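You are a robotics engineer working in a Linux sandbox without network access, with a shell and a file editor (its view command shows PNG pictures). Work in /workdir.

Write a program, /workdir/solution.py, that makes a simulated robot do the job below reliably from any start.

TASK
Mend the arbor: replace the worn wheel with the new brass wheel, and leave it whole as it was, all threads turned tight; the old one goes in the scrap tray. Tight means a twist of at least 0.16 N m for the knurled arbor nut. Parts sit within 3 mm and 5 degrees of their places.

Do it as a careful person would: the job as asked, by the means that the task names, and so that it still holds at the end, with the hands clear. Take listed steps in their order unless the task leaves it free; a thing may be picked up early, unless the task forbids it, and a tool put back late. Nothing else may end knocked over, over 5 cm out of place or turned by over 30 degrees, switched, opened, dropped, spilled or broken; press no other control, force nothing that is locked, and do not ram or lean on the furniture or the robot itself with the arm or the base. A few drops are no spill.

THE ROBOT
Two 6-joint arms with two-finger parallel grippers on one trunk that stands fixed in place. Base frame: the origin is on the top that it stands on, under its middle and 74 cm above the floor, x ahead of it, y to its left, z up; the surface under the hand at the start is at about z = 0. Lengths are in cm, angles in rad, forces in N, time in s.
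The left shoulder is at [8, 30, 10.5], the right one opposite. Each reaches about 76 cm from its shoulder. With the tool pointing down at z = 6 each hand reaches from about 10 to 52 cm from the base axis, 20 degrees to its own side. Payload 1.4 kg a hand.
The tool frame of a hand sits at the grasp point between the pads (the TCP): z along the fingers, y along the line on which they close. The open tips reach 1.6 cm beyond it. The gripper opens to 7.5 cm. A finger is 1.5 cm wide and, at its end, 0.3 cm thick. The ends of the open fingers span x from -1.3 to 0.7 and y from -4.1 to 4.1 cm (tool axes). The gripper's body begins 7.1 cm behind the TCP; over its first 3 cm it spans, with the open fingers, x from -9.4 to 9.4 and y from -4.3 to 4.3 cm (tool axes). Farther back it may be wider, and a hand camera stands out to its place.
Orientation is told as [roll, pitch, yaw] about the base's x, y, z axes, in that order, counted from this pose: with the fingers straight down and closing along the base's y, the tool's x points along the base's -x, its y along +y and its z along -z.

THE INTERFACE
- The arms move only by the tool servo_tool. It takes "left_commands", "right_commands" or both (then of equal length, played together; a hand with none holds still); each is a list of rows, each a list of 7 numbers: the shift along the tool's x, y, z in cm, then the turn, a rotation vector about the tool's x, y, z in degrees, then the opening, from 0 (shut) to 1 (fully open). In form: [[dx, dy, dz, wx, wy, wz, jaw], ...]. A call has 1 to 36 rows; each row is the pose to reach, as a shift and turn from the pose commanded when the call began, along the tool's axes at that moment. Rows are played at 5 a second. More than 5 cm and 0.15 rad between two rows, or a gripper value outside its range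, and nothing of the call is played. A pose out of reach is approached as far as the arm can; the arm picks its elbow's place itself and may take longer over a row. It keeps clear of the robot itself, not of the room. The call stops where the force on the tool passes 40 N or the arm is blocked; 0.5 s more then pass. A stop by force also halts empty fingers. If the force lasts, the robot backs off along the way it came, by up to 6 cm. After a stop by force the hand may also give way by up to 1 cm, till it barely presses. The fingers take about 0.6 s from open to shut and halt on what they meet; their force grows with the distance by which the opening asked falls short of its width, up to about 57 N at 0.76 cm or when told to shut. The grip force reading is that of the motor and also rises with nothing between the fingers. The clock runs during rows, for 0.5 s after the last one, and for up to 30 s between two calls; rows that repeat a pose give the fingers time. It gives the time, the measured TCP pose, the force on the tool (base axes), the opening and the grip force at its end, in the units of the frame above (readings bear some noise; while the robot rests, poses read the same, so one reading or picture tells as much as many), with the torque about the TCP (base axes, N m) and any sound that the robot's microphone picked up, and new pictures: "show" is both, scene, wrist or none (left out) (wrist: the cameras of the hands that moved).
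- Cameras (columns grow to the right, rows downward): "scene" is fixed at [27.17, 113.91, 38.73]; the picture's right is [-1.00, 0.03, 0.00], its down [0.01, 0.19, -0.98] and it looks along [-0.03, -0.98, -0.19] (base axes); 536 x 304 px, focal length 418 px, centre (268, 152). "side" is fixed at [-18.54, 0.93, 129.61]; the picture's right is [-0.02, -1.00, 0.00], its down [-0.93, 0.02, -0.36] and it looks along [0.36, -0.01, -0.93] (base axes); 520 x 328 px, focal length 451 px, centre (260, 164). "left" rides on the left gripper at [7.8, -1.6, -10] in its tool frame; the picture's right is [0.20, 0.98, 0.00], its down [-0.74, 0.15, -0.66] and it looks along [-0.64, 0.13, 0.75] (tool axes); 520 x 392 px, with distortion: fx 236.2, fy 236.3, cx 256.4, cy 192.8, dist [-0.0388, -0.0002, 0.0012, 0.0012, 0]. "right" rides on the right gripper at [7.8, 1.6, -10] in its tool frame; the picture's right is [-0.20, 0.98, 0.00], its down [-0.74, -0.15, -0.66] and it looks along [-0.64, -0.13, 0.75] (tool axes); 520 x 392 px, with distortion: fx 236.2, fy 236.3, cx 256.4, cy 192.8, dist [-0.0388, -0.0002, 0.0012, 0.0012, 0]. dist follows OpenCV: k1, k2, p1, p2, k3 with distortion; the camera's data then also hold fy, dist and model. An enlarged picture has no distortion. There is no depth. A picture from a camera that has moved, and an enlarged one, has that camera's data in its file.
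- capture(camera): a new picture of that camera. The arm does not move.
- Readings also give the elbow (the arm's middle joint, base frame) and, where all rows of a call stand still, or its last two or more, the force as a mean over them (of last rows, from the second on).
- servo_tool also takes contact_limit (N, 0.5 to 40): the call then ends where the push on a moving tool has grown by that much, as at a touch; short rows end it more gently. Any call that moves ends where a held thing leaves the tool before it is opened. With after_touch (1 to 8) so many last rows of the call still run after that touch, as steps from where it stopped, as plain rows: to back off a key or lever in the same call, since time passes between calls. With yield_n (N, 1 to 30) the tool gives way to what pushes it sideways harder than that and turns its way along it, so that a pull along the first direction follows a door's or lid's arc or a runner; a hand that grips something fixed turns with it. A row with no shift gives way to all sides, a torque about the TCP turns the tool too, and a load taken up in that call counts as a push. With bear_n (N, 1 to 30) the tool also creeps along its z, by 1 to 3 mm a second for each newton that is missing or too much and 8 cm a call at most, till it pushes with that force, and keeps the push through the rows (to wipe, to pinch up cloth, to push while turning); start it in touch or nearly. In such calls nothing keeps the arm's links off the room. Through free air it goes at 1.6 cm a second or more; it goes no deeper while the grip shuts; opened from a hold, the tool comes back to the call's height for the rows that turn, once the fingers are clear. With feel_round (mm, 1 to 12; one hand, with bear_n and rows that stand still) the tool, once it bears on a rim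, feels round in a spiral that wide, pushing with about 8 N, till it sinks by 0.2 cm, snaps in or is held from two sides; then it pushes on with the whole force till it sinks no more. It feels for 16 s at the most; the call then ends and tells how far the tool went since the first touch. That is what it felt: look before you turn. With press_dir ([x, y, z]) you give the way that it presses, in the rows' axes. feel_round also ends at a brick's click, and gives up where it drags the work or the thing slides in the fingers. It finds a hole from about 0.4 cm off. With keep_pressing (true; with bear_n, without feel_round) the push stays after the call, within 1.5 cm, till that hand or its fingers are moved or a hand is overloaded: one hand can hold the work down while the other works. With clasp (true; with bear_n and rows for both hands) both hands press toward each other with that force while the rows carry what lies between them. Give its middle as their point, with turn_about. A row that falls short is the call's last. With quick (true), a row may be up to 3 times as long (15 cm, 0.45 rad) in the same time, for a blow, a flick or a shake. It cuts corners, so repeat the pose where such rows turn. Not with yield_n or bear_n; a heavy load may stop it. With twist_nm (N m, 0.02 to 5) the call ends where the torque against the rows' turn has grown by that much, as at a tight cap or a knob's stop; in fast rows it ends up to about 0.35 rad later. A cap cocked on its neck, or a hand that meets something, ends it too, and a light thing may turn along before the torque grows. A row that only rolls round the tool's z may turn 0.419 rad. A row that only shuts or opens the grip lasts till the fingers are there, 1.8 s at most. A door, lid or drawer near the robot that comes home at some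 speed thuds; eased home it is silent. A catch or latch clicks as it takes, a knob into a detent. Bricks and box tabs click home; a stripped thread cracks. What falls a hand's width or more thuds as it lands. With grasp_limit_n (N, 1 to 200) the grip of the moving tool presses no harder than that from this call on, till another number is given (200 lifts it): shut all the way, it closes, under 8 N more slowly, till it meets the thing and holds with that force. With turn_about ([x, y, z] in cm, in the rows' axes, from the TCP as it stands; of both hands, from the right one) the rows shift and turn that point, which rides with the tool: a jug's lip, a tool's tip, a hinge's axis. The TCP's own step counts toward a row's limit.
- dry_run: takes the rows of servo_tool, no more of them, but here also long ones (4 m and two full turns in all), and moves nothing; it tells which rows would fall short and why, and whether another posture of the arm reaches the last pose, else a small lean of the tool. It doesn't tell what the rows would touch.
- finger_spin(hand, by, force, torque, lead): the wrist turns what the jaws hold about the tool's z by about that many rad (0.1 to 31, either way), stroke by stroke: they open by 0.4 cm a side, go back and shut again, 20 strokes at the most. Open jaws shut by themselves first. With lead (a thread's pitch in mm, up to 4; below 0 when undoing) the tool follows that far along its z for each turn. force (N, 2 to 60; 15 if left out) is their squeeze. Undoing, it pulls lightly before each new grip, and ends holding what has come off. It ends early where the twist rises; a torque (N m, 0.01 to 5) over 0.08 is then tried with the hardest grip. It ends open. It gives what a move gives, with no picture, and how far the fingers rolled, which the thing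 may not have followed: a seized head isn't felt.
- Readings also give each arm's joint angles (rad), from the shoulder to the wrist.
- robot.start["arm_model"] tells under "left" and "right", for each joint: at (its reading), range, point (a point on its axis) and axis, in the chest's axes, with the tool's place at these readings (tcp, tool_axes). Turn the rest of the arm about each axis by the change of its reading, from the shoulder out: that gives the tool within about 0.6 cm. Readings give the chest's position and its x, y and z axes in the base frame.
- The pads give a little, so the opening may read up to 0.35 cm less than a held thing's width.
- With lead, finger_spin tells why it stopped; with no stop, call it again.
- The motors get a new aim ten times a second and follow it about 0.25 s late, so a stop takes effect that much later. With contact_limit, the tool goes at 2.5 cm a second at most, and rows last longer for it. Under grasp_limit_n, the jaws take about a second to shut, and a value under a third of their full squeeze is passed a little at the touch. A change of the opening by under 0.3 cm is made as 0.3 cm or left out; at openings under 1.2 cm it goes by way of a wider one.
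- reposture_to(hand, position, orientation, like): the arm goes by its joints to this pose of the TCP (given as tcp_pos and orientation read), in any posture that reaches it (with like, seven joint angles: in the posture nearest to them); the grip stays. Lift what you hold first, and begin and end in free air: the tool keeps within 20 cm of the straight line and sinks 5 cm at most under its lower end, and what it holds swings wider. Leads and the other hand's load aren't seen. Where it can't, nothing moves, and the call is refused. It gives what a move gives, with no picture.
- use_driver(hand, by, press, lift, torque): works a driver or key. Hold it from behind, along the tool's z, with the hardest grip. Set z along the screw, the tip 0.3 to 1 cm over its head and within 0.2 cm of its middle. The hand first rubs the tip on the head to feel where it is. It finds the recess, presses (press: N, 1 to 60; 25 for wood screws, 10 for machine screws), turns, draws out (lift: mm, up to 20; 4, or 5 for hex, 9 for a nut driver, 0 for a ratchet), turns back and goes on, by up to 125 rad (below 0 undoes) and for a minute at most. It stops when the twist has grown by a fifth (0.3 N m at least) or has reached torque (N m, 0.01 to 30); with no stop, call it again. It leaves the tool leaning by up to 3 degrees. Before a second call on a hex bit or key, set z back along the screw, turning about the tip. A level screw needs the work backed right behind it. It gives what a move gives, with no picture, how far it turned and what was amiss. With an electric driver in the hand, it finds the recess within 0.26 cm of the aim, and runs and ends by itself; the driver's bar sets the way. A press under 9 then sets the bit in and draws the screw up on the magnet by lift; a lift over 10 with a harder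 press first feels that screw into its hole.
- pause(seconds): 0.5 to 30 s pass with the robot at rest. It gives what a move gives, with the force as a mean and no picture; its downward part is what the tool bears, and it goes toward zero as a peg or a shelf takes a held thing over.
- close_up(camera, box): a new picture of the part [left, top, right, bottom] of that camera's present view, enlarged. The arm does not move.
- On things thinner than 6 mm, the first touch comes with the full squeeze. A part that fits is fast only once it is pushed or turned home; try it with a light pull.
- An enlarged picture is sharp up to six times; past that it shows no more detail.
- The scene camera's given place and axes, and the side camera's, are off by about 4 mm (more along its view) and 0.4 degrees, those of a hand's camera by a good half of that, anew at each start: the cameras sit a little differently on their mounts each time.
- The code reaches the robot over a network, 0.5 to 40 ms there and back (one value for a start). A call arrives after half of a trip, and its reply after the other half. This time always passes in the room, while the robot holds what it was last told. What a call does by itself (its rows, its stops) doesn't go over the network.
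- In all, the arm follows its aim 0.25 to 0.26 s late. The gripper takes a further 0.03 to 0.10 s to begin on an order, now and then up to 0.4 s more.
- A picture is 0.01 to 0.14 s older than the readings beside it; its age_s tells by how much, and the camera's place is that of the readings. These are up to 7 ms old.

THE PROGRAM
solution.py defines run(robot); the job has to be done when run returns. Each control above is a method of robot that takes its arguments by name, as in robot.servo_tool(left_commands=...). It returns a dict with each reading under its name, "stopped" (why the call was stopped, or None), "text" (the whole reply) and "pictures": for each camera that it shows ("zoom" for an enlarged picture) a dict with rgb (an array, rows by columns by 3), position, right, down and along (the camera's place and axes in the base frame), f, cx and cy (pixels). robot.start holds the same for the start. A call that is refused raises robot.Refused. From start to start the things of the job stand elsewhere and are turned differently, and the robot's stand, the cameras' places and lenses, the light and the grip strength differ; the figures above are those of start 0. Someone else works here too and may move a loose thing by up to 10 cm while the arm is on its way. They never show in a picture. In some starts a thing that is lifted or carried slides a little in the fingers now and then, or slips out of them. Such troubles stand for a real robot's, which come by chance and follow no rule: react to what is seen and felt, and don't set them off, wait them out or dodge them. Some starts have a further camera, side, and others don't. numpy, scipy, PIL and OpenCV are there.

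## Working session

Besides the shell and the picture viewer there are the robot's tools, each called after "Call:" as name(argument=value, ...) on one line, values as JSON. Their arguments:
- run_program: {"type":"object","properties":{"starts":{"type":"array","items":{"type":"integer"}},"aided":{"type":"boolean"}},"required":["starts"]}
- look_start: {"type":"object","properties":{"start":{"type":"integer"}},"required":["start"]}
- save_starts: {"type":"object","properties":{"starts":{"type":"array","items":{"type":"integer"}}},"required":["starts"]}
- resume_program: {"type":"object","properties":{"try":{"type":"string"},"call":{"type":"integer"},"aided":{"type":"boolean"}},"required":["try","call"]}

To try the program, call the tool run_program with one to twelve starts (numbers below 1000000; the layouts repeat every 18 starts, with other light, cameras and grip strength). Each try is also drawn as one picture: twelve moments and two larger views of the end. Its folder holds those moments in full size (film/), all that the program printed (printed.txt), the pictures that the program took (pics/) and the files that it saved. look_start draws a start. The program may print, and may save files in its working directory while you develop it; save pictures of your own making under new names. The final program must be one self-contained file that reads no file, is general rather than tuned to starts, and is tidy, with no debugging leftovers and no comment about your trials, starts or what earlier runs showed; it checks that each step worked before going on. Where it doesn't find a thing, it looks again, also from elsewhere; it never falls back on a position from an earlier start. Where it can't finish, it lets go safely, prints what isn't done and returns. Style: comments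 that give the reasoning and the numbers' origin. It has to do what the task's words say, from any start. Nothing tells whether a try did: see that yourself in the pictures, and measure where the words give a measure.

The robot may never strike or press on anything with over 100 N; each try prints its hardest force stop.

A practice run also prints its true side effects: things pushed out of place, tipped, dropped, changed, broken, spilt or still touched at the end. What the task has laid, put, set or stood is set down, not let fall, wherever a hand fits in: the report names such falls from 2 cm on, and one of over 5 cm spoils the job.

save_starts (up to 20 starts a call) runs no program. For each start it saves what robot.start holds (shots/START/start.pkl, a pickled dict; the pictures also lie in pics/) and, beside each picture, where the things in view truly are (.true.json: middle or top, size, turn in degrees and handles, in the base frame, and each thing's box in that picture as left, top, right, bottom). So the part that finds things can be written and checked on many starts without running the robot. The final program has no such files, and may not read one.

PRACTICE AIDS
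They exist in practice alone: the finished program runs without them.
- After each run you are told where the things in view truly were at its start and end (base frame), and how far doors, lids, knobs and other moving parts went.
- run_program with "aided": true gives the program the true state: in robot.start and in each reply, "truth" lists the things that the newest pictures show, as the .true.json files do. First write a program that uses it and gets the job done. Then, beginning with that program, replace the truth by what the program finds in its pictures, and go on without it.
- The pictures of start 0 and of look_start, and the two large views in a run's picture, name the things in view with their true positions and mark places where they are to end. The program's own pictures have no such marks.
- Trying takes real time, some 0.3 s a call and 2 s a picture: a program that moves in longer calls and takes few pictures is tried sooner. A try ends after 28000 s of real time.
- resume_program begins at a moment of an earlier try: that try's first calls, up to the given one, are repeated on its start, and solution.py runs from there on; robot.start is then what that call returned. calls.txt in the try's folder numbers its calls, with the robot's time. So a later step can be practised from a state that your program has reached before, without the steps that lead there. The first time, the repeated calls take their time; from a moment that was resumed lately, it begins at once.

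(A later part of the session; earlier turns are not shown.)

Call:
run_program(starts=[112,113,114,115,116,117,128,201,202,203,204,205])

```text
start 112: the program ran to its end; ended at 1074 s after 659 calls; force stops 0; side effects: none; picture: runs/037_start112/film.png
truly, at the start (base frame, cm): steel wire wheel middle [31.5, 10.0, 6.5], turned -90.0 degrees; arbor spacer middle [31.5, 10.0, 7.7], turned -90.0 degrees; brass wheel middle [24.6, 17.9, 0.6], turned -31.0 degrees; stripping disc middle [31.5, 10.0, 11.4], turned -90.0 degrees; arbor flange middle [31.5, 10.0, 12.5], turned -90.0 degrees; knurled arbor nut middle [31.5, 10.0, 13.8], turned -90.0 degrees; worn wheel middle [31.5, 10.0, 8.9], turned -90.0 degrees; scrap top [20.7, -6.7, 0.4], turned -59.0 degrees; pedal body middle [40.5, 35.5, 3.9], turned -90.0 degrees; pedal dust cap middle [32.5, 33.2, 1.1], turned -90.0 degrees; knurled axle nut middle [32.5, 39.5, 0.6], turned -90.0 degrees; small green bearing middle [26.0, 39.5, 1.7], turned -90.0 degrees; large red bearing middle [26.0, 45.0, 1.7], turned -90.0 degrees; pedal reflector middle [26.0, 50.6, 3.7], turned -90.0 degrees; arbor leaflet middle [51.8, 2.6, 13.3], turned -107.0 degrees; pedal reflector middle [26.0, 54.2, 3.7], turned -90.0 degrees
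truly, at the end (base frame, cm): steel wire wheel middle [31.5, 10.0, 6.5], turned -90.0 degrees; arbor spacer middle [31.5, 10.0, 7.7], turned -90.0 degrees; brass wheel middle [31.5, 10.0, 8.9], turned -85.0 degrees; stripping disc middle [31.5, 10.0, 11.4], turned -106.0 degrees; arbor flange middle [31.5, 10.0, 12.5], turned -88.0 degrees; knurled arbor nut middle [31.5, 10.0, 13.8], turned -21.0 degrees; worn wheel middle [20.6, -6.6, 1.0], turned -180.0 degrees; scrap top [20.7, -6.7, 0.4], turned -59.0 degrees; pedal dust cap middle [32.5, 33.2, 1.1], turned -90.0 degrees; pedal body middle [40.5, 35.5, 3.9], turned -90.0 degrees; small green bearing middle [26.0, 39.5, 1.7], turned -90.0 degrees; knurled axle nut middle [32.5, 39.5, 0.6], turned -90.0 degrees; large red bearing middle [26.0, 45.0, 1.7], turned -90.0 degrees; pedal reflector middle [26.0, 50.6, 3.7], turned -90.0 degrees; pedal reflector middle [26.0, 54.2, 3.7], turned -90.0 degrees; scrap tray middle [20.7, -6.7, 1.4], turned -59.0 degrees
The nut took a twist of 0.50 N m.
The arbor is mended and the worn wheel is in the scrap tray.

start 113: the program ran to its end; ended at 924 s after 509 calls; force stops 0; side effects: none; picture: runs/037_start113/film.png
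truly, at the start (base frame, cm): steel wire wheel middle [31.5, 5.0, 6.5], turned -90.0 degrees; brass wheel middle [30.8, 18.0, 0.6], turned -129.0 degrees; stripping disc middle [31.5, 5.0, 11.4], turned -90.0 degrees; arbor flange middle [31.5, 5.0, 12.5], turned -90.0 degrees; knurled arbor nut middle [31.5, 5.0, 13.8], turned -90.0 degrees; worn wheel middle [31.5, 5.0, 8.9], turned -90.0 degrees; scrap top [32.4, -15.1, 0.4], turned -116.0 degrees; pedal body middle [40.5, 30.5, 3.9], turned -90.0 degrees; pedal dust cap middle [32.5, 28.2, 1.1], turned -90.0 degrees; knurled axle nut middle [32.5, 34.5, 0.6], turned -90.0 degrees; small green bearing middle [26.0, 34.5, 1.7], turned -90.0 degrees; scrap tray middle [32.4, -15.1, 1.4], turned -116.0 degrees; large red bearing middle [26.0, 40.0, 1.7], turned -90.0 degrees; pedal reflector middle [26.0, 45.6, 3.7], turned -90.0 degrees; pedal reflector middle [26.0, 49.2, 3.7], turned -90.0 degrees; pedal parts board middle [26.0, 51.0, 1.2], turned -90.0 degrees
truly, at the end (base frame, cm): steel wire wheel middle [31.5, 5.0, 6.5], turned -90.0 degrees; brass wheel middle [31.5, 5.0, 8.9], turned -148.0 degrees; stripping disc middle [31.5, 5.0, 11.4], turned -135.0 degrees; arbor flange middle [31.5, 5.0, 12.5], turned -75.0 degrees; knurled arbor nut middle [31.5, 5.0, 13.8], turned 11.0 degrees; worn wheel middle [32.4, -14.6, 1.0], turned -150.0 degrees; scrap top [32.4, -15.1, 0.4], turned -116.0 degrees; pedal dust cap middle [32.5, 28.2, 1.1], turned -90.0 degrees; pedal body middle [40.5, 30.5, 3.9], turned -90.0 degrees; scrap tray middle [32.4, -15.1, 1.4], turned -116.0 degrees; small green bearing middle [26.0, 34.5, 1.7], turned -90.0 degrees; knurled axle nut middle [32.5, 34.5, 0.6], turned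 -90.0 degrees; large red bearing middle [26.0, 40.0, 1.7], turned -90.0 degrees; pedal reflector middle [26.0, 45.6, 3.7], turned -90.0 degrees; pedal reflector middle [26.0, 52.8, 3.7], turned -90.0 degrees; pedal parts board middle [26.0, 51.0, 1.2], turned -90.0 degrees
The nut took a twist of 0.46 N m.
The arbor is mended and the worn wheel is in the scrap tray.

start 114: the program ran to its end; ended at 1005 s after 555 calls; force stops 0; side effects: none; picture: runs/037_start114/film.png
truly, at the start (base frame, cm): arbor flange middle [31.5, 5.0, 5.5], turned -90.0 degrees; steel wire wheel middle [31.5, 5.0, 6.5], turned -90.0 degrees; arbor spacer middle [31.5, 5.0, 7.7], turned -90.0 degrees; brass wheel middle [21.3, 13.3, 0.6], turned 124.0 degrees; arbor spacer middle [31.5, 5.0, 10.1], turned -90.0 degrees; stripping disc middle [31.5, 5.0, 11.4], turned -90.0 degrees; arbor flange middle [31.5, 5.0, 12.5], turned -90.0 degrees; knurled arbor nut middle [31.5, 5.0, 13.8], turned -90.0 degrees; worn wheel middle [31.5, 5.0, 8.9], turned -90.0 degrees; scrap top [33.5, -16.2, 0.4], turned -90.0 degrees; pedal body middle [40.5, 30.5, 3.9], turned -90.0 degrees; pedal dust cap middle [32.5, 28.2, 1.1], turned -90.0 degrees; knurled axle nut middle [32.5, 34.5, 0.6], turned -90.0 degrees; small green bearing middle [26.0, 34.5, 1.7], turned -90.0 degrees; scrap tray middle [33.5, -16.2, 1.4], turned -90.0 degrees; large red bearing middle [26.0, 40.0, 1.7], turned -90.0 degrees
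truly, at the end (base frame, cm): arbor flange middle [31.5, 5.0, 5.5], turned -90.0 degrees; steel wire wheel middle [31.5, 5.0, 6.5], turned -90.0 degrees; arbor spacer middle [31.5, 5.0, 7.7], turned -90.0 degrees; brass wheel middle [31.5, 5.0, 8.9], turned 113.0 degrees; arbor spacer middle [31.5, 5.0, 10.1], turned -91.0 degrees; stripping disc middle [31.5, 5.0, 11.4], turned -86.0 degrees; arbor flange middle [31.5, 5.0, 12.5], turned -92.0 degrees; knurled arbor nut middle [31.5, 5.0, 13.8], turned -113.0 degrees; worn wheel middle [33.7, -16.4, 1.0], turned -73.0 degrees; scrap top [33.5, -16.2, 0.4], turned -90.0 degrees; scrap tray middle [33.5, -16.2, 1.4], turned -90.0 degrees; pedal body middle [40.5, 30.5, 3.9], turned -90.0 degrees; pedal dust cap middle [32.5, 28.2, 1.1], turned -90.0 degrees; small green bearing middle [26.0, 34.5, 1.7], turned -90.0 degrees; knurled axle nut middle [32.5, 34.5, 0.6], turned -90.0 degrees; large red bearing middle [26.0, 40.0, 1.7], turned -90.0 degrees
Mishap: stopped in row 5 (left hand): the held thing left the tool; the commanded pose is now the measured one
The nut took a twist of 0.48 N m.
The arbor is mended and the worn wheel is in the scrap tray.

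start 115: the program ran to its end; ended at 925 s after 512 calls; force stops 0; side effects: none; picture: runs/037_start115/film.png
truly, at the start (base frame, cm): steel wire wheel middle [31.5, 10.0, 6.5], turned -90.0 degrees; brass wheel middle [22.9, 29.0, 0.6], turned -26.0 degrees; stripping disc middle [31.5, 10.0, 11.4], turned -90.0 degrees; arbor flange middle [31.5, 10.0, 12.5], turned -90.0 degrees; knurled arbor nut middle [31.5, 10.0, 13.8], turned -90.0 degrees; worn wheel middle [31.5, 10.0, 8.9], turned -90.0 degrees; scrap top [21.9, -6.5, 0.4], turned -89.0 degrees; pedal body middle [40.5, 35.5, 3.9], turned -90.0 degrees; pedal dust cap middle [32.5, 33.2, 1.1], turned -90.0 degrees; knurled axle nut middle [32.5, 39.5, 0.6], turned -90.0 degrees; small green bearing middle [26.0, 39.5, 1.7], turned -90.0 degrees; large red bearing middle [26.0, 45.0, 1.7], turned -90.0 degrees; pedal reflector middle [26.0, 50.6, 3.7], turned -90.0 degrees; arbor leaflet middle [51.0, -2.9, 13.3], turned -77.0 degrees; pedal reflector middle [26.0, 54.2, 3.7], turned -90.0 degrees; scrap tray middle [21.9, -6.5, 1.4], turned -89.0 degrees
truly, at the end (base frame, cm): steel wire wheel middle [31.5, 10.0, 6.5], turned -90.0 degrees; brass wheel middle [31.5, 10.0, 8.9], turned -113.0 degrees; stripping disc middle [31.5, 10.0, 11.4], turned -134.0 degrees; knurled arbor nut middle [31.5, 10.0, 13.8], turned 36.0 degrees; worn wheel middle [21.8, -6.0, 1.0], turned -178.0 degrees; scrap top [21.9, -6.5, 0.4], turned -89.0 degrees; pedal dust cap middle [32.5, 33.2, 1.1], turned -90.0 degrees; pedal body middle [40.5, 35.5, 3.9], turned -90.0 degrees; small green bearing middle [26.0, 39.5, 1.7], turned -90.0 degrees; knurled axle nut middle [32.5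, 39.5, 0.6], turned -90.0 degrees; large red bearing middle [26.0, 45.0, 1.7], turned -90.0 degrees; pedal reflector middle [26.0, 50.6, 3.7], turned -90.0 degrees; arbor leaflet middle [51.0, -2.9, 13.3], turned -77.0 degrees; pedal reflector middle [26.0, 54.2, 3.7], turned -90.0 degrees; scrap tray middle [21.9, -6.5, 1.4], turned -89.0 degrees; pedal reflector middle [26.0, 57.8, 3.7], turned -90.0 degrees
The nut took a twist of 0.46 N m.
The arbor is mended and the worn wheel is in the scrap tray.

start 116: the program ran to its end; ended at 993 s after 566 calls; force stops 0; side effects: none; picture: runs/037_start116/film.png
truly, at the start (base frame, cm): steel wire wheel middle [31.5, 5.0, 6.5], turned -90.0 degrees; brass wheel middle [14.6, 3.8, 0.6], turned 102.0 degrees; stripping disc middle [31.5, 5.0, 11.4], turned -90.0 degrees; arbor flange middle [31.5, 5.0, 12.5], turned -90.0 degrees; knurled arbor nut middle [31.5, 5.0, 13.8], turned -90.0 degrees; worn wheel middle [31.5, 5.0, 8.9], turned -90.0 degrees; scrap top [22.7, -11.5, 0.4], turned -57.0 degrees; pedal body middle [40.5, 30.5, 3.9], turned -90.0 degrees; pedal dust cap middle [32.5, 28.2, 1.1], turned -90.0 degrees; knurled axle nut middle [32.5, 34.5, 0.6], turned -90.0 degrees; large red bearing middle [26.0, 40.0, 1.7], turned -90.0 degrees; pedal reflector middle [26.0, 45.6, 3.7], turned -90.0 degrees; pedal reflector middle [26.0, 49.2, 3.7], turned -90.0 degrees; scrap tray middle [22.7, -11.5, 1.4], turned -57.0 degrees; pedal parts board middle [26.0, 51.0, 1.2], turned -90.0 degrees; pedal reflector middle [26.0, 52.8, 3.7], turned -90.0 degrees
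truly, at the end (base frame, cm): steel wire wheel middle [31.5, 5.0, 6.5], turned -90.0 degrees; brass wheel middle [31.5, 5.0, 8.9], turned 131.0 degrees; stripping disc middle [31.5, 5.0, 11.4], turned -91.0 degrees; arbor flange middle [31.5, 5.0, 12.5], turned -86.0 degrees; knurled arbor nut middle [31.5, 5.0, 13.8], turned 11.0 degrees; worn wheel middle [22.6, -11.0, 1.0], turned -144.0 degrees; scrap top [22.7, -11.5, 0.4], turned -57.0 degrees; pedal dust cap middle [32.5, 28.2, 1.1], turned -90.0 degrees; pedal body middle [40.5, 30.5, 3.9], turned -90.0 degrees; knurled axle nut middle [32.5, 34.5, 0.6], turned -90.0 degrees; large red bearing middle [26.0, 40.0, 1.7], turned -90.0 degrees; pedal reflector middle [26.0, 45.6, 3.7], turned -90.0 degrees; pedal reflector middle [26.0, 49.2, 3.7], turned -90.0 degrees; scrap tray middle [22.7, -11.5, 1.4], turned -57.0 degrees; pedal reflector middle [26.0, 52.8, 3.7], turned -90.0 degrees; pedal parts board middle [26.0, 51.0, 1.2], turned -90.0 degrees
The nut took a twist of 0.52 N m.
The arbor is mended and the worn wheel is in the scrap tray.

start 117: the program ran to its end; ended at 917 s after 488 calls; force stops 0; side effects: none; picture: runs/037_start117/film.png
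truly, at the start (base frame, cm): arbor flange middle [26.5, 5.0, 5.5], turned -90.0 degrees; steel wire wheel middle [26.5, 5.0, 6.5], turned -90.0 degrees; arbor spacer middle [26.5, 5.0, 7.7], turned -90.0 degrees; brass wheel middle [16.2, 14.4, 0.6], turned 110.0 degrees; arbor spacer middle [26.5, 5.0, 10.1], turned -90.0 degrees; stripping disc middle [26.5, 5.0, 11.4], turned -90.0 degrees; arbor flange middle [26.5, 5.0, 12.5], turned -90.0 degrees; knurled arbor nut middle [26.5, 5.0, 13.8], turned -90.0 degrees; worn wheel middle [26.5, 5.0, 8.9], turned -90.0 degrees; scrap top [18.0, -8.3, 0.4], turned -73.0 degrees; pedal body middle [35.5, 30.5, 3.9], turned -90.0 degrees; pedal dust cap middle [27.5, 28.2, 1.1], turned -90.0 degrees; knurled axle nut middle [27.5, 34.5, 0.6], turned -90.0 degrees; small green bearing middle [21.0, 34.5, 1.7], turned -90.0 degrees; large red bearing middle [21.0, 40.0, 1.7], turned -90.0 degrees; pedal reflector middle [21.0, 45.6, 3.7], turned -90.0 degrees
truly, at the end (base frame, cm): arbor flange middle [26.5, 5.0, 5.5], turned -90.0 degrees; steel wire wheel middle [26.5, 5.0, 6.5], turned -90.0 degrees; arbor spacer middle [26.5, 5.0, 7.7], turned -90.0 degrees; brass wheel middle [26.5, 5.0, 8.9], turned 175.0 degrees; arbor spacer middle [26.5, 5.0, 10.1], turned -87.0 degrees; stripping disc middle [26.5, 5.0, 11.4], turned -87.0 degrees; arbor flange middle [26.5, 5.0, 12.5], turned -92.0 degrees; knurled arbor nut middle [26.5, 5.0, 13.8], turned 32.0 degrees; worn wheel middle [18.0, -7.7, 1.0], turned -156.0 degrees; scrap top [18.0, -8.3, 0.4], turned -73.0 degrees; pedal body middle [35.5, 30.5, 3.9], turned -90.0 degrees; pedal dust cap middle [27.5, 28.2, 1.1], turned -90.0 degrees; knurled axle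 nut middle [27.5, 34.5, 0.6], turned -90.0 degrees; small green bearing middle [21.0, 34.5, 1.7], turned -90.0 degrees; large red bearing middle [21.0, 40.0, 1.7], turned -90.0 degrees; pedal reflector middle [21.0, 45.6, 3.7], turned -90.0 degrees
The nut took a twist of 0.46 N m.
The arbor is mended and the worn wheel is in the scrap tray.

start 128: the program ran to its end; ended at 908 s after 478 calls; force stops 0; side effects: none; picture: runs/037_start128/film.png
truly, at the start (base frame, cm): steel wire wheel middle [26.5, 5.0, 6.5], turned -90.0 degrees; brass wheel middle [16.7, 19.1, 0.6], turned 120.0 degrees; stripping disc middle [26.5, 5.0, 11.4], turned -90.0 degrees; arbor flange middle [26.5, 5.0, 12.5], turned -90.0 degrees; knurled arbor nut middle [26.5, 5.0, 13.8], turned -90.0 degrees; worn wheel middle [26.5, 5.0, 8.9], turned -90.0 degrees; scrap top [20.6, -7.1, 0.4], turned -115.0 degrees; pedal body middle [35.5, 30.5, 3.9], turned -90.0 degrees; pedal dust cap middle [27.5, 28.2, 1.1], turned -90.0 degrees; knurled axle nut middle [27.5, 34.5, 0.6], turned -90.0 degrees; small green bearing middle [21.0, 34.5, 1.7], turned -90.0 degrees; pedal reflector middle [21.0, 45.6, 3.7], turned -90.0 degrees; pedal leaflet middle [57.4, 51.0, 13.3], turned -90.0 degrees; pedal reflector middle [21.0, 49.2, 3.7], turned -90.0 degrees; arbor leaflet middle [54.7, -3.0, 13.3], turned -101.0 degrees; pedal parts board middle [21.0, 51.0, 1.2], turned -90.0 degrees
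truly, at the end (base frame, cm): steel wire wheel middle [26.5, 5.0, 6.5], turned -90.0 degrees; brass wheel middle [26.5, 5.0, 8.9], turned 70.0 degrees; stripping disc middle [26.5, 5.0, 11.4], turned -90.0 degrees; knurled arbor nut middle [26.5, 5.0, 13.8], turned 33.0 degrees; worn wheel middle [20.5, -6.4, 1.0], turned -77.0 degrees; scrap top [20.6, -7.1, 0.4], turned -115.0 degrees; pedal body middle [35.5, 30.5, 3.9], turned -90.0 degrees; pedal dust cap middle [27.5, 28.2, 1.1], turned -90.0 degrees; knurled axle nut middle [27.5, 34.5, 0.6], turned -90.0 degrees; small green bearing middle [21.0, 34.5, 1.7], turned -90.0 degrees; pedal reflector middle [21.0, 45.6, 3.7], turned -90.0 degrees; pedal reflector middle [21.0, 49.2, 3.7], turned -90.0 degrees; pedal reflector middle [21.0, 52.8, 3.7], turned -90.0 degrees; pedal parts board middle [21.0, 51.0, 1.2], turned -90.0 degrees; arbor leaflet middle [54.7, -3.0, 13.3], turned -101.0 degrees; scrap tray middle [20.6, -7.1, 1.4], turned -115.0 degrees
The nut took a twist of 0.50 N m.
The arbor is mended and the worn wheel is in the scrap tray.

start 201: the program ran to its end; ended at 1060 s after 614 calls; force stops 0; side effects: none; picture: runs/037_start201/film.png
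truly, at the start (base frame, cm): arbor flange middle [31.5, 5.0, 5.5], turned -90.0 degrees; steel wire wheel middle [31.5, 5.0, 6.5], turned -90.0 degrees; arbor spacer middle [31.5, 5.0, 7.7], turned -90.0 degrees; brass wheel middle [10.9, 1.5, 0.6], turned 103.0 degrees; arbor spacer middle [31.5, 5.0, 10.1], turned -90.0 degrees; stripping disc middle [31.5, 5.0, 11.4], turned -90.0 degrees; arbor flange middle [31.5, 5.0, 12.5], turned -90.0 degrees; knurled arbor nut middle [31.5, 5.0, 13.8], turned -90.0 degrees; worn wheel middle [31.5, 5.0, 8.9], turned -90.0 degrees; scrap top [35.1, -16.5, 0.4], turned -67.0 degrees; pedal body middle [40.5, 30.5, 3.9], turned -90.0 degrees; pedal dust cap middle [32.5, 28.2, 1.1], turned -90.0 degrees; knurled axle nut middle [32.5, 34.5, 0.6], turned -90.0 degrees; small green bearing middle [26.0, 34.5, 1.7], turned -90.0 degrees; scrap tray middle [35.1, -16.5, 1.4], turned -67.0 degrees; pedal reflector middle [26.0, 45.6, 3.7], turned -90.0 degrees
truly, at the end (base frame, cm): arbor flange middle [31.5, 5.0, 5.5], turned -90.0 degrees; steel wire wheel middle [31.5, 5.0, 6.5], turned -90.0 degrees; arbor spacer middle [31.5, 5.0, 7.7], turned -90.0 degrees; brass wheel middle [31.5, 5.0, 8.9], turned 109.0 degrees; arbor spacer middle [31.5, 5.0, 10.1], turned -76.0 degrees; stripping disc middle [31.5, 5.0, 11.4], turned -94.0 degrees; arbor flange middle [31.5, 5.0, 12.5], turned -80.0 degrees; knurled arbor nut middle [31.5, 5.0, 13.8], turned 71.0 degrees; worn wheel middle [34.9, -16.5, 1.0], turned -89.0 degrees; scrap top [35.1, -16.5, 0.4], turned -67.0 degrees; scrap tray middle [35.1, -16.5, 1.4], turned -67.0 degrees; small green bearing middle [26.0, 34.5, 1.7], turned -90.0 degrees; pedal dust cap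 middle [32.5, 28.2, 1.1], turned -90.0 degrees; pedal body middle [40.5, 30.5, 3.9], turned -90.0 degrees; knurled axle nut middle [32.5, 34.5, 0.6], turned -90.0 degrees; large red bearing middle [26.0, 40.0, 1.7], turned -90.0 degrees
The nut took a twist of 0.52 N m.
The arbor is mended and the worn wheel is in the scrap tray.

start 202: the program ran to its end; ended at 902 s after 478 calls; force stops 0; side effects: none; picture: runs/037_start202/film.png
truly, at the start (base frame, cm): steel wire wheel middle [31.5, 10.0, 6.5], turned -90.0 degrees; brass wheel middle [24.6, 17.9, 0.6], turned -31.0 degrees; stripping disc middle [31.5, 10.0, 11.4], turned -90.0 degrees; arbor flange middle [31.5, 10.0, 12.5], turned -90.0 degrees; knurled arbor nut middle [31.5, 10.0, 13.8], turned -90.0 degrees; worn wheel middle [31.5, 10.0, 8.9], turned -90.0 degrees; scrap top [20.7, -6.7, 0.4], turned -59.0 degrees; pedal body middle [40.5, 35.5, 3.9], turned -90.0 degrees; pedal dust cap middle [32.5, 33.2, 1.1], turned -90.0 degrees; knurled axle nut middle [32.5, 39.5, 0.6], turned -90.0 degrees; small green bearing middle [26.0, 39.5, 1.7], turned -90.0 degrees; large red bearing middle [26.0, 45.0, 1.7], turned -90.0 degrees; pedal reflector middle [26.0, 50.6, 3.7], turned -90.0 degrees; arbor leaflet middle [51.8, 2.6, 13.3], turned -107.0 degrees; pedal reflector middle [26.0, 54.2, 3.7], turned -90.0 degrees; scrap tray middle [20.7, -6.7, 1.4], turned -59.0 degrees
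truly, at the end (base frame, cm): steel wire wheel middle [31.5, 10.0, 6.5], turned -90.0 degrees; brass wheel middle [31.5, 10.0, 8.9], turned -110.0 degrees; stripping disc middle [31.5, 10.0, 11.4], turned -104.0 degrees; arbor flange middle [31.5, 10.0, 12.5], turned -87.0 degrees; knurled arbor nut middle [31.5, 10.0, 13.8], turned -20.0 degrees; worn wheel middle [20.7, -6.5, 1.0], turned 180.0 degrees; scrap top [20.7, -6.7, 0.4], turned -59.0 degrees; pedal dust cap middle [32.5, 33.2, 1.1], turned -90.0 degrees; pedal body middle [40.5, 35.5, 3.9], turned -90.0 degrees; small green bearing middle [26.0, 39.5, 1.7], turned -90.0 degrees; knurled axle nut middle [32.5, 39.5, 0.6], turned -90.0 degrees; large red bearing middle [26.0, 45.0, 1.7], turned -90.0 degrees; pedal reflector middle [26.0, 50.6, 3.7], turned -90.0 degrees; pedal reflector middle [26.0, 54.2, 3.7], turned -90.0 degrees; scrap tray middle [20.7, -6.7, 1.4], turned -59.0 degrees; pedal reflector middle [26.0, 57.8, 3.7], turned -90.0 degrees
The nut took a twist of 0.51 N m.
The arbor is mended and the worn wheel is in the scrap tray.

start 203: the program ran to its end; ended at 921 s after 481 calls; force stops 0; side effects: none; picture: runs/037_start203/film.png
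truly, at the start (base frame, cm): steel wire wheel middle [31.5, 5.0, 6.5], turned -90.0 degrees; brass wheel middle [30.8, 18.0, 0.6], turned -129.0 degrees; stripping disc middle [31.5, 5.0, 11.4], turned -90.0 degrees; arbor flange middle [31.5, 5.0, 12.5], turned -90.0 degrees; knurled arbor nut middle [31.5, 5.0, 13.8], turned -90.0 degrees; worn wheel middle [31.5, 5.0, 8.9], turned -90.0 degrees; scrap top [32.4, -15.1, 0.4], turned -116.0 degrees; pedal body middle [40.5, 30.5, 3.9], turned -90.0 degrees; pedal dust cap middle [32.5, 28.2, 1.1], turned -90.0 degrees; knurled axle nut middle [32.5, 34.5, 0.6], turned -90.0 degrees; small green bearing middle [26.0, 34.5, 1.7], turned -90.0 degrees; scrap tray middle [32.4, -15.1, 1.4], turned -116.0 degrees; large red bearing middle [26.0, 40.0, 1.7], turned -90.0 degrees; pedal reflector middle [26.0, 45.6, 3.7], turned -90.0 degrees; pedal reflector middle [26.0, 49.2, 3.7], turned -90.0 degrees; pedal parts board middle [26.0, 51.0, 1.2], turned -90.0 degrees
truly, at the end (base frame, cm): steel wire wheel middle [31.5, 5.0, 6.5], turned -90.0 degrees; brass wheel middle [31.5, 5.0, 8.9], turned -163.0 degrees; stripping disc middle [31.5, 5.0, 11.4], turned -134.0 degrees; arbor flange middle [31.5, 5.0, 12.5], turned -77.0 degrees; knurled arbor nut middle [31.5, 5.0, 13.8], turned 21.0 degrees; worn wheel middle [32.3, -14.5, 1.0], turned -134.0 degrees; scrap top [32.4, -15.1, 0.4], turned -116.0 degrees; pedal dust cap middle [32.5, 28.2, 1.1], turned -90.0 degrees; pedal body middle [40.5, 30.5, 3.9], turned -90.0 degrees; scrap tray middle [32.4, -15.1, 1.4], turned -116.0 degrees; small green bearing middle [26.0, 34.5, 1.7], turned -90.0 degrees; knurled axle nut middle [32.5, 34.5, 0.6], turned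 -90.0 degrees; large red bearing middle [26.0, 40.0, 1.7], turned -90.0 degrees; pedal reflector middle [26.0, 45.6, 3.7], turned -90.0 degrees; pedal reflector middle [26.0, 49.2, 3.7], turned -90.0 degrees; pedal parts board middle [26.0, 51.0, 1.2], turned -90.0 degrees
The nut took a twist of 0.46 N m.
The arbor is mended and the worn wheel is in the scrap tray.

start 204: the program ran to its end; ended at 894 s after 482 calls; force stops 0; side effects: none; picture: runs/037_start204/film.png
truly, at the start (base frame, cm): steel wire wheel middle [31.5, 5.0, 6.5], turned -90.0 degrees; brass wheel middle [21.3, 13.3, 0.6], turned 124.0 degrees; stripping disc middle [31.5, 5.0, 11.4], turned -90.0 degrees; arbor flange middle [31.5, 5.0, 12.5], turned -90.0 degrees; knurled arbor nut middle [31.5, 5.0, 13.8], turned -90.0 degrees; worn wheel middle [31.5, 5.0, 8.9], turned -90.0 degrees; scrap top [33.5, -16.2, 0.4], turned -90.0 degrees; pedal body middle [40.5, 30.5, 3.9], turned -90.0 degrees; pedal dust cap middle [32.5, 28.2, 1.1], turned -90.0 degrees; knurled axle nut middle [32.5, 34.5, 0.6], turned -90.0 degrees; small green bearing middle [26.0, 34.5, 1.7], turned -90.0 degrees; scrap tray middle [33.5, -16.2, 1.4], turned -90.0 degrees; large red bearing middle [26.0, 40.0, 1.7], turned -90.0 degrees; pedal reflector middle [26.0, 45.6, 3.7], turned -90.0 degrees; pedal reflector middle [26.0, 49.2, 3.7], turned -90.0 degrees; arbor leaflet middle [55.1, -8.2, 13.3], turned -101.0 degrees
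truly, at the end (base frame, cm): steel wire wheel middle [31.5, 5.0, 6.5], turned -90.0 degrees; brass wheel middle [31.5, 5.0, 8.9], turned 129.0 degrees; stripping disc middle [31.5, 5.0, 11.4], turned -90.0 degrees; arbor flange middle [31.5, 5.0, 12.5], turned -92.0 degrees; knurled arbor nut middle [31.5, 5.0, 13.8], turned 30.0 degrees; worn wheel middle [33.6, -16.1, 1.0], turned -74.0 degrees; scrap top [33.5, -16.2, 0.4], turned -90.0 degrees; scrap tray middle [33.5, -16.2, 1.4], turned -90.0 degrees; pedal body middle [40.5, 30.5, 3.9], turned -90.0 degrees; pedal dust cap middle [32.5, 28.2, 1.1], turned -90.0 degrees; small green bearing middle [26.0, 34.5, 1.7], turned -90.0 degrees; knurled axle nut middle [32.5, 34.5, 0.6], turned -90.0 degrees; large red bearing middle [26.0, 40.0, 1.7], turned -90.0 degrees; pedal reflector middle [26.0, 45.6, 3.7], turned -90.0 degrees; arbor leaflet middle [55.1, -8.2, 13.3], turned -101.0 degrees; pedal reflector middle [26.0, 49.2, 3.7], turned -90.0 degrees
The nut took a twist of 0.49 N m.
The arbor is mended and the worn wheel is in the scrap tray.

start 205: the program ran to its end; ended at 1002 s after 599 calls; force stops 0; side effects: none; picture: runs/037_start205/film.png
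truly, at the start (base frame, cm): steel wire wheel middle [31.5, 10.0, 6.5], turned -90.0 degrees; brass wheel middle [22.9, 29.0, 0.6], turned -26.0 degrees; stripping disc middle [31.5, 10.0, 11.4], turned -90.0 degrees; arbor flange middle [31.5, 10.0, 12.5], turned -90.0 degrees; knurled arbor nut middle [31.5, 10.0, 13.8], turned -90.0 degrees; worn wheel middle [31.5, 10.0, 8.9], turned -90.0 degrees; scrap top [21.9, -6.5, 0.4], turned -89.0 degrees; pedal body middle [40.5, 35.5, 3.9], turned -90.0 degrees; pedal dust cap middle [32.5, 33.2, 1.1], turned -90.0 degrees; knurled axle nut middle [32.5, 39.5, 0.6], turned -90.0 degrees; small green bearing middle [26.0, 39.5, 1.7], turned -90.0 degrees; large red bearing middle [26.0, 45.0, 1.7], turned -90.0 degrees; pedal reflector middle [26.0, 50.6, 3.7], turned -90.0 degrees; arbor leaflet middle [51.0, -2.9, 13.3], turned -77.0 degrees; pedal reflector middle [26.0, 54.2, 3.7], turned -90.0 degrees; scrap tray middle [21.9, -6.5, 1.4], turned -89.0 degrees
truly, at the end (base frame, cm): steel wire wheel middle [31.5, 10.0, 6.5], turned -90.0 degrees; brass wheel middle [31.5, 10.0, 8.9], turned -102.0 degrees; stripping disc middle [31.5, 10.0, 11.4], turned -88.0 degrees; arbor flange middle [31.5, 10.0, 12.5], turned -90.0 degrees; knurled arbor nut middle [31.5, 10.0, 13.8], turned 34.0 degrees; worn wheel middle [21.7, -6.1, 1.0], turned -179.0 degrees; scrap top [21.9, -6.5, 0.4], turned -89.0 degrees; pedal dust cap middle [32.5, 33.2, 1.1], turned -90.0 degrees; pedal body middle [40.5, 35.5, 3.9], turned -90.0 degrees; small green bearing middle [26.0, 39.5, 1.7], turned -90.0 degrees; knurled axle nut middle [32.5, 39.5, 0.6], turned -90.0 degrees; large red bearing middle [26.0, 45.0, 1.7], turned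 -90.0 degrees; pedal reflector middle [26.0, 50.6, 3.7], turned -90.0 degrees; arbor leaflet middle [51.0, -2.9, 13.3], turned -77.0 degrees; pedal reflector middle [26.0, 54.2, 3.7], turned -90.0 degrees; scrap tray middle [21.9, -6.5, 1.4], turned -89.0 degrees
The nut took a twist of 0.49 N m.
The arbor is mended and the worn wheel is in the scrap tray.
```

```bash
cd /workdir && ls runs/037_start115/pics | tail -4; ls runs/037_start115/film; python3 - <<'E'
import glob,cv2,numpy as np
rows=[]
for s in (115,128):
    f=sorted(glob.glob('runs/037_start%d/pics/*zoom*.png'%s))[-21:]
    ims=[cv2.resize(cv2.imread(x),(180,135)) for x in f]
    for k in range(0,21,7):rows.append(np.hstack(ims[k:k+7]))
cv2.imwrite('view/a.png',np.vstack(rows))
ims=[]
for d in sorted(glob.glob('runs/037_start*')):
    f=sorted(glob.glob(d+'/pics/*zoom*.png'))[-2:]
    im=np.hstack([cv2.resize(cv2.imread(x),(210,158)) for x in f]);cv2.putText(im,d[-3:],(2,14),0,.5,(255,255,255));ims.append(im)
cv2.imwrite('view/b.png',np.vstack([np.hstack(ims[k:k+3]) for k in range(0,12,3)]))
E
cmp solution.py runs/037_start115/solution.py && echo same
```

```text
559_zoom.json
559_zoom.png
562_zoom.json
562_zoom.png
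00_0s.png
01_39s.png
02_81s.png
03_123s.png
04_159s.png
05_237s.png
06_297s.png
07_416s.png
08_516s.png
09_710s.png
10_830s.png
11_925s.png
same
```

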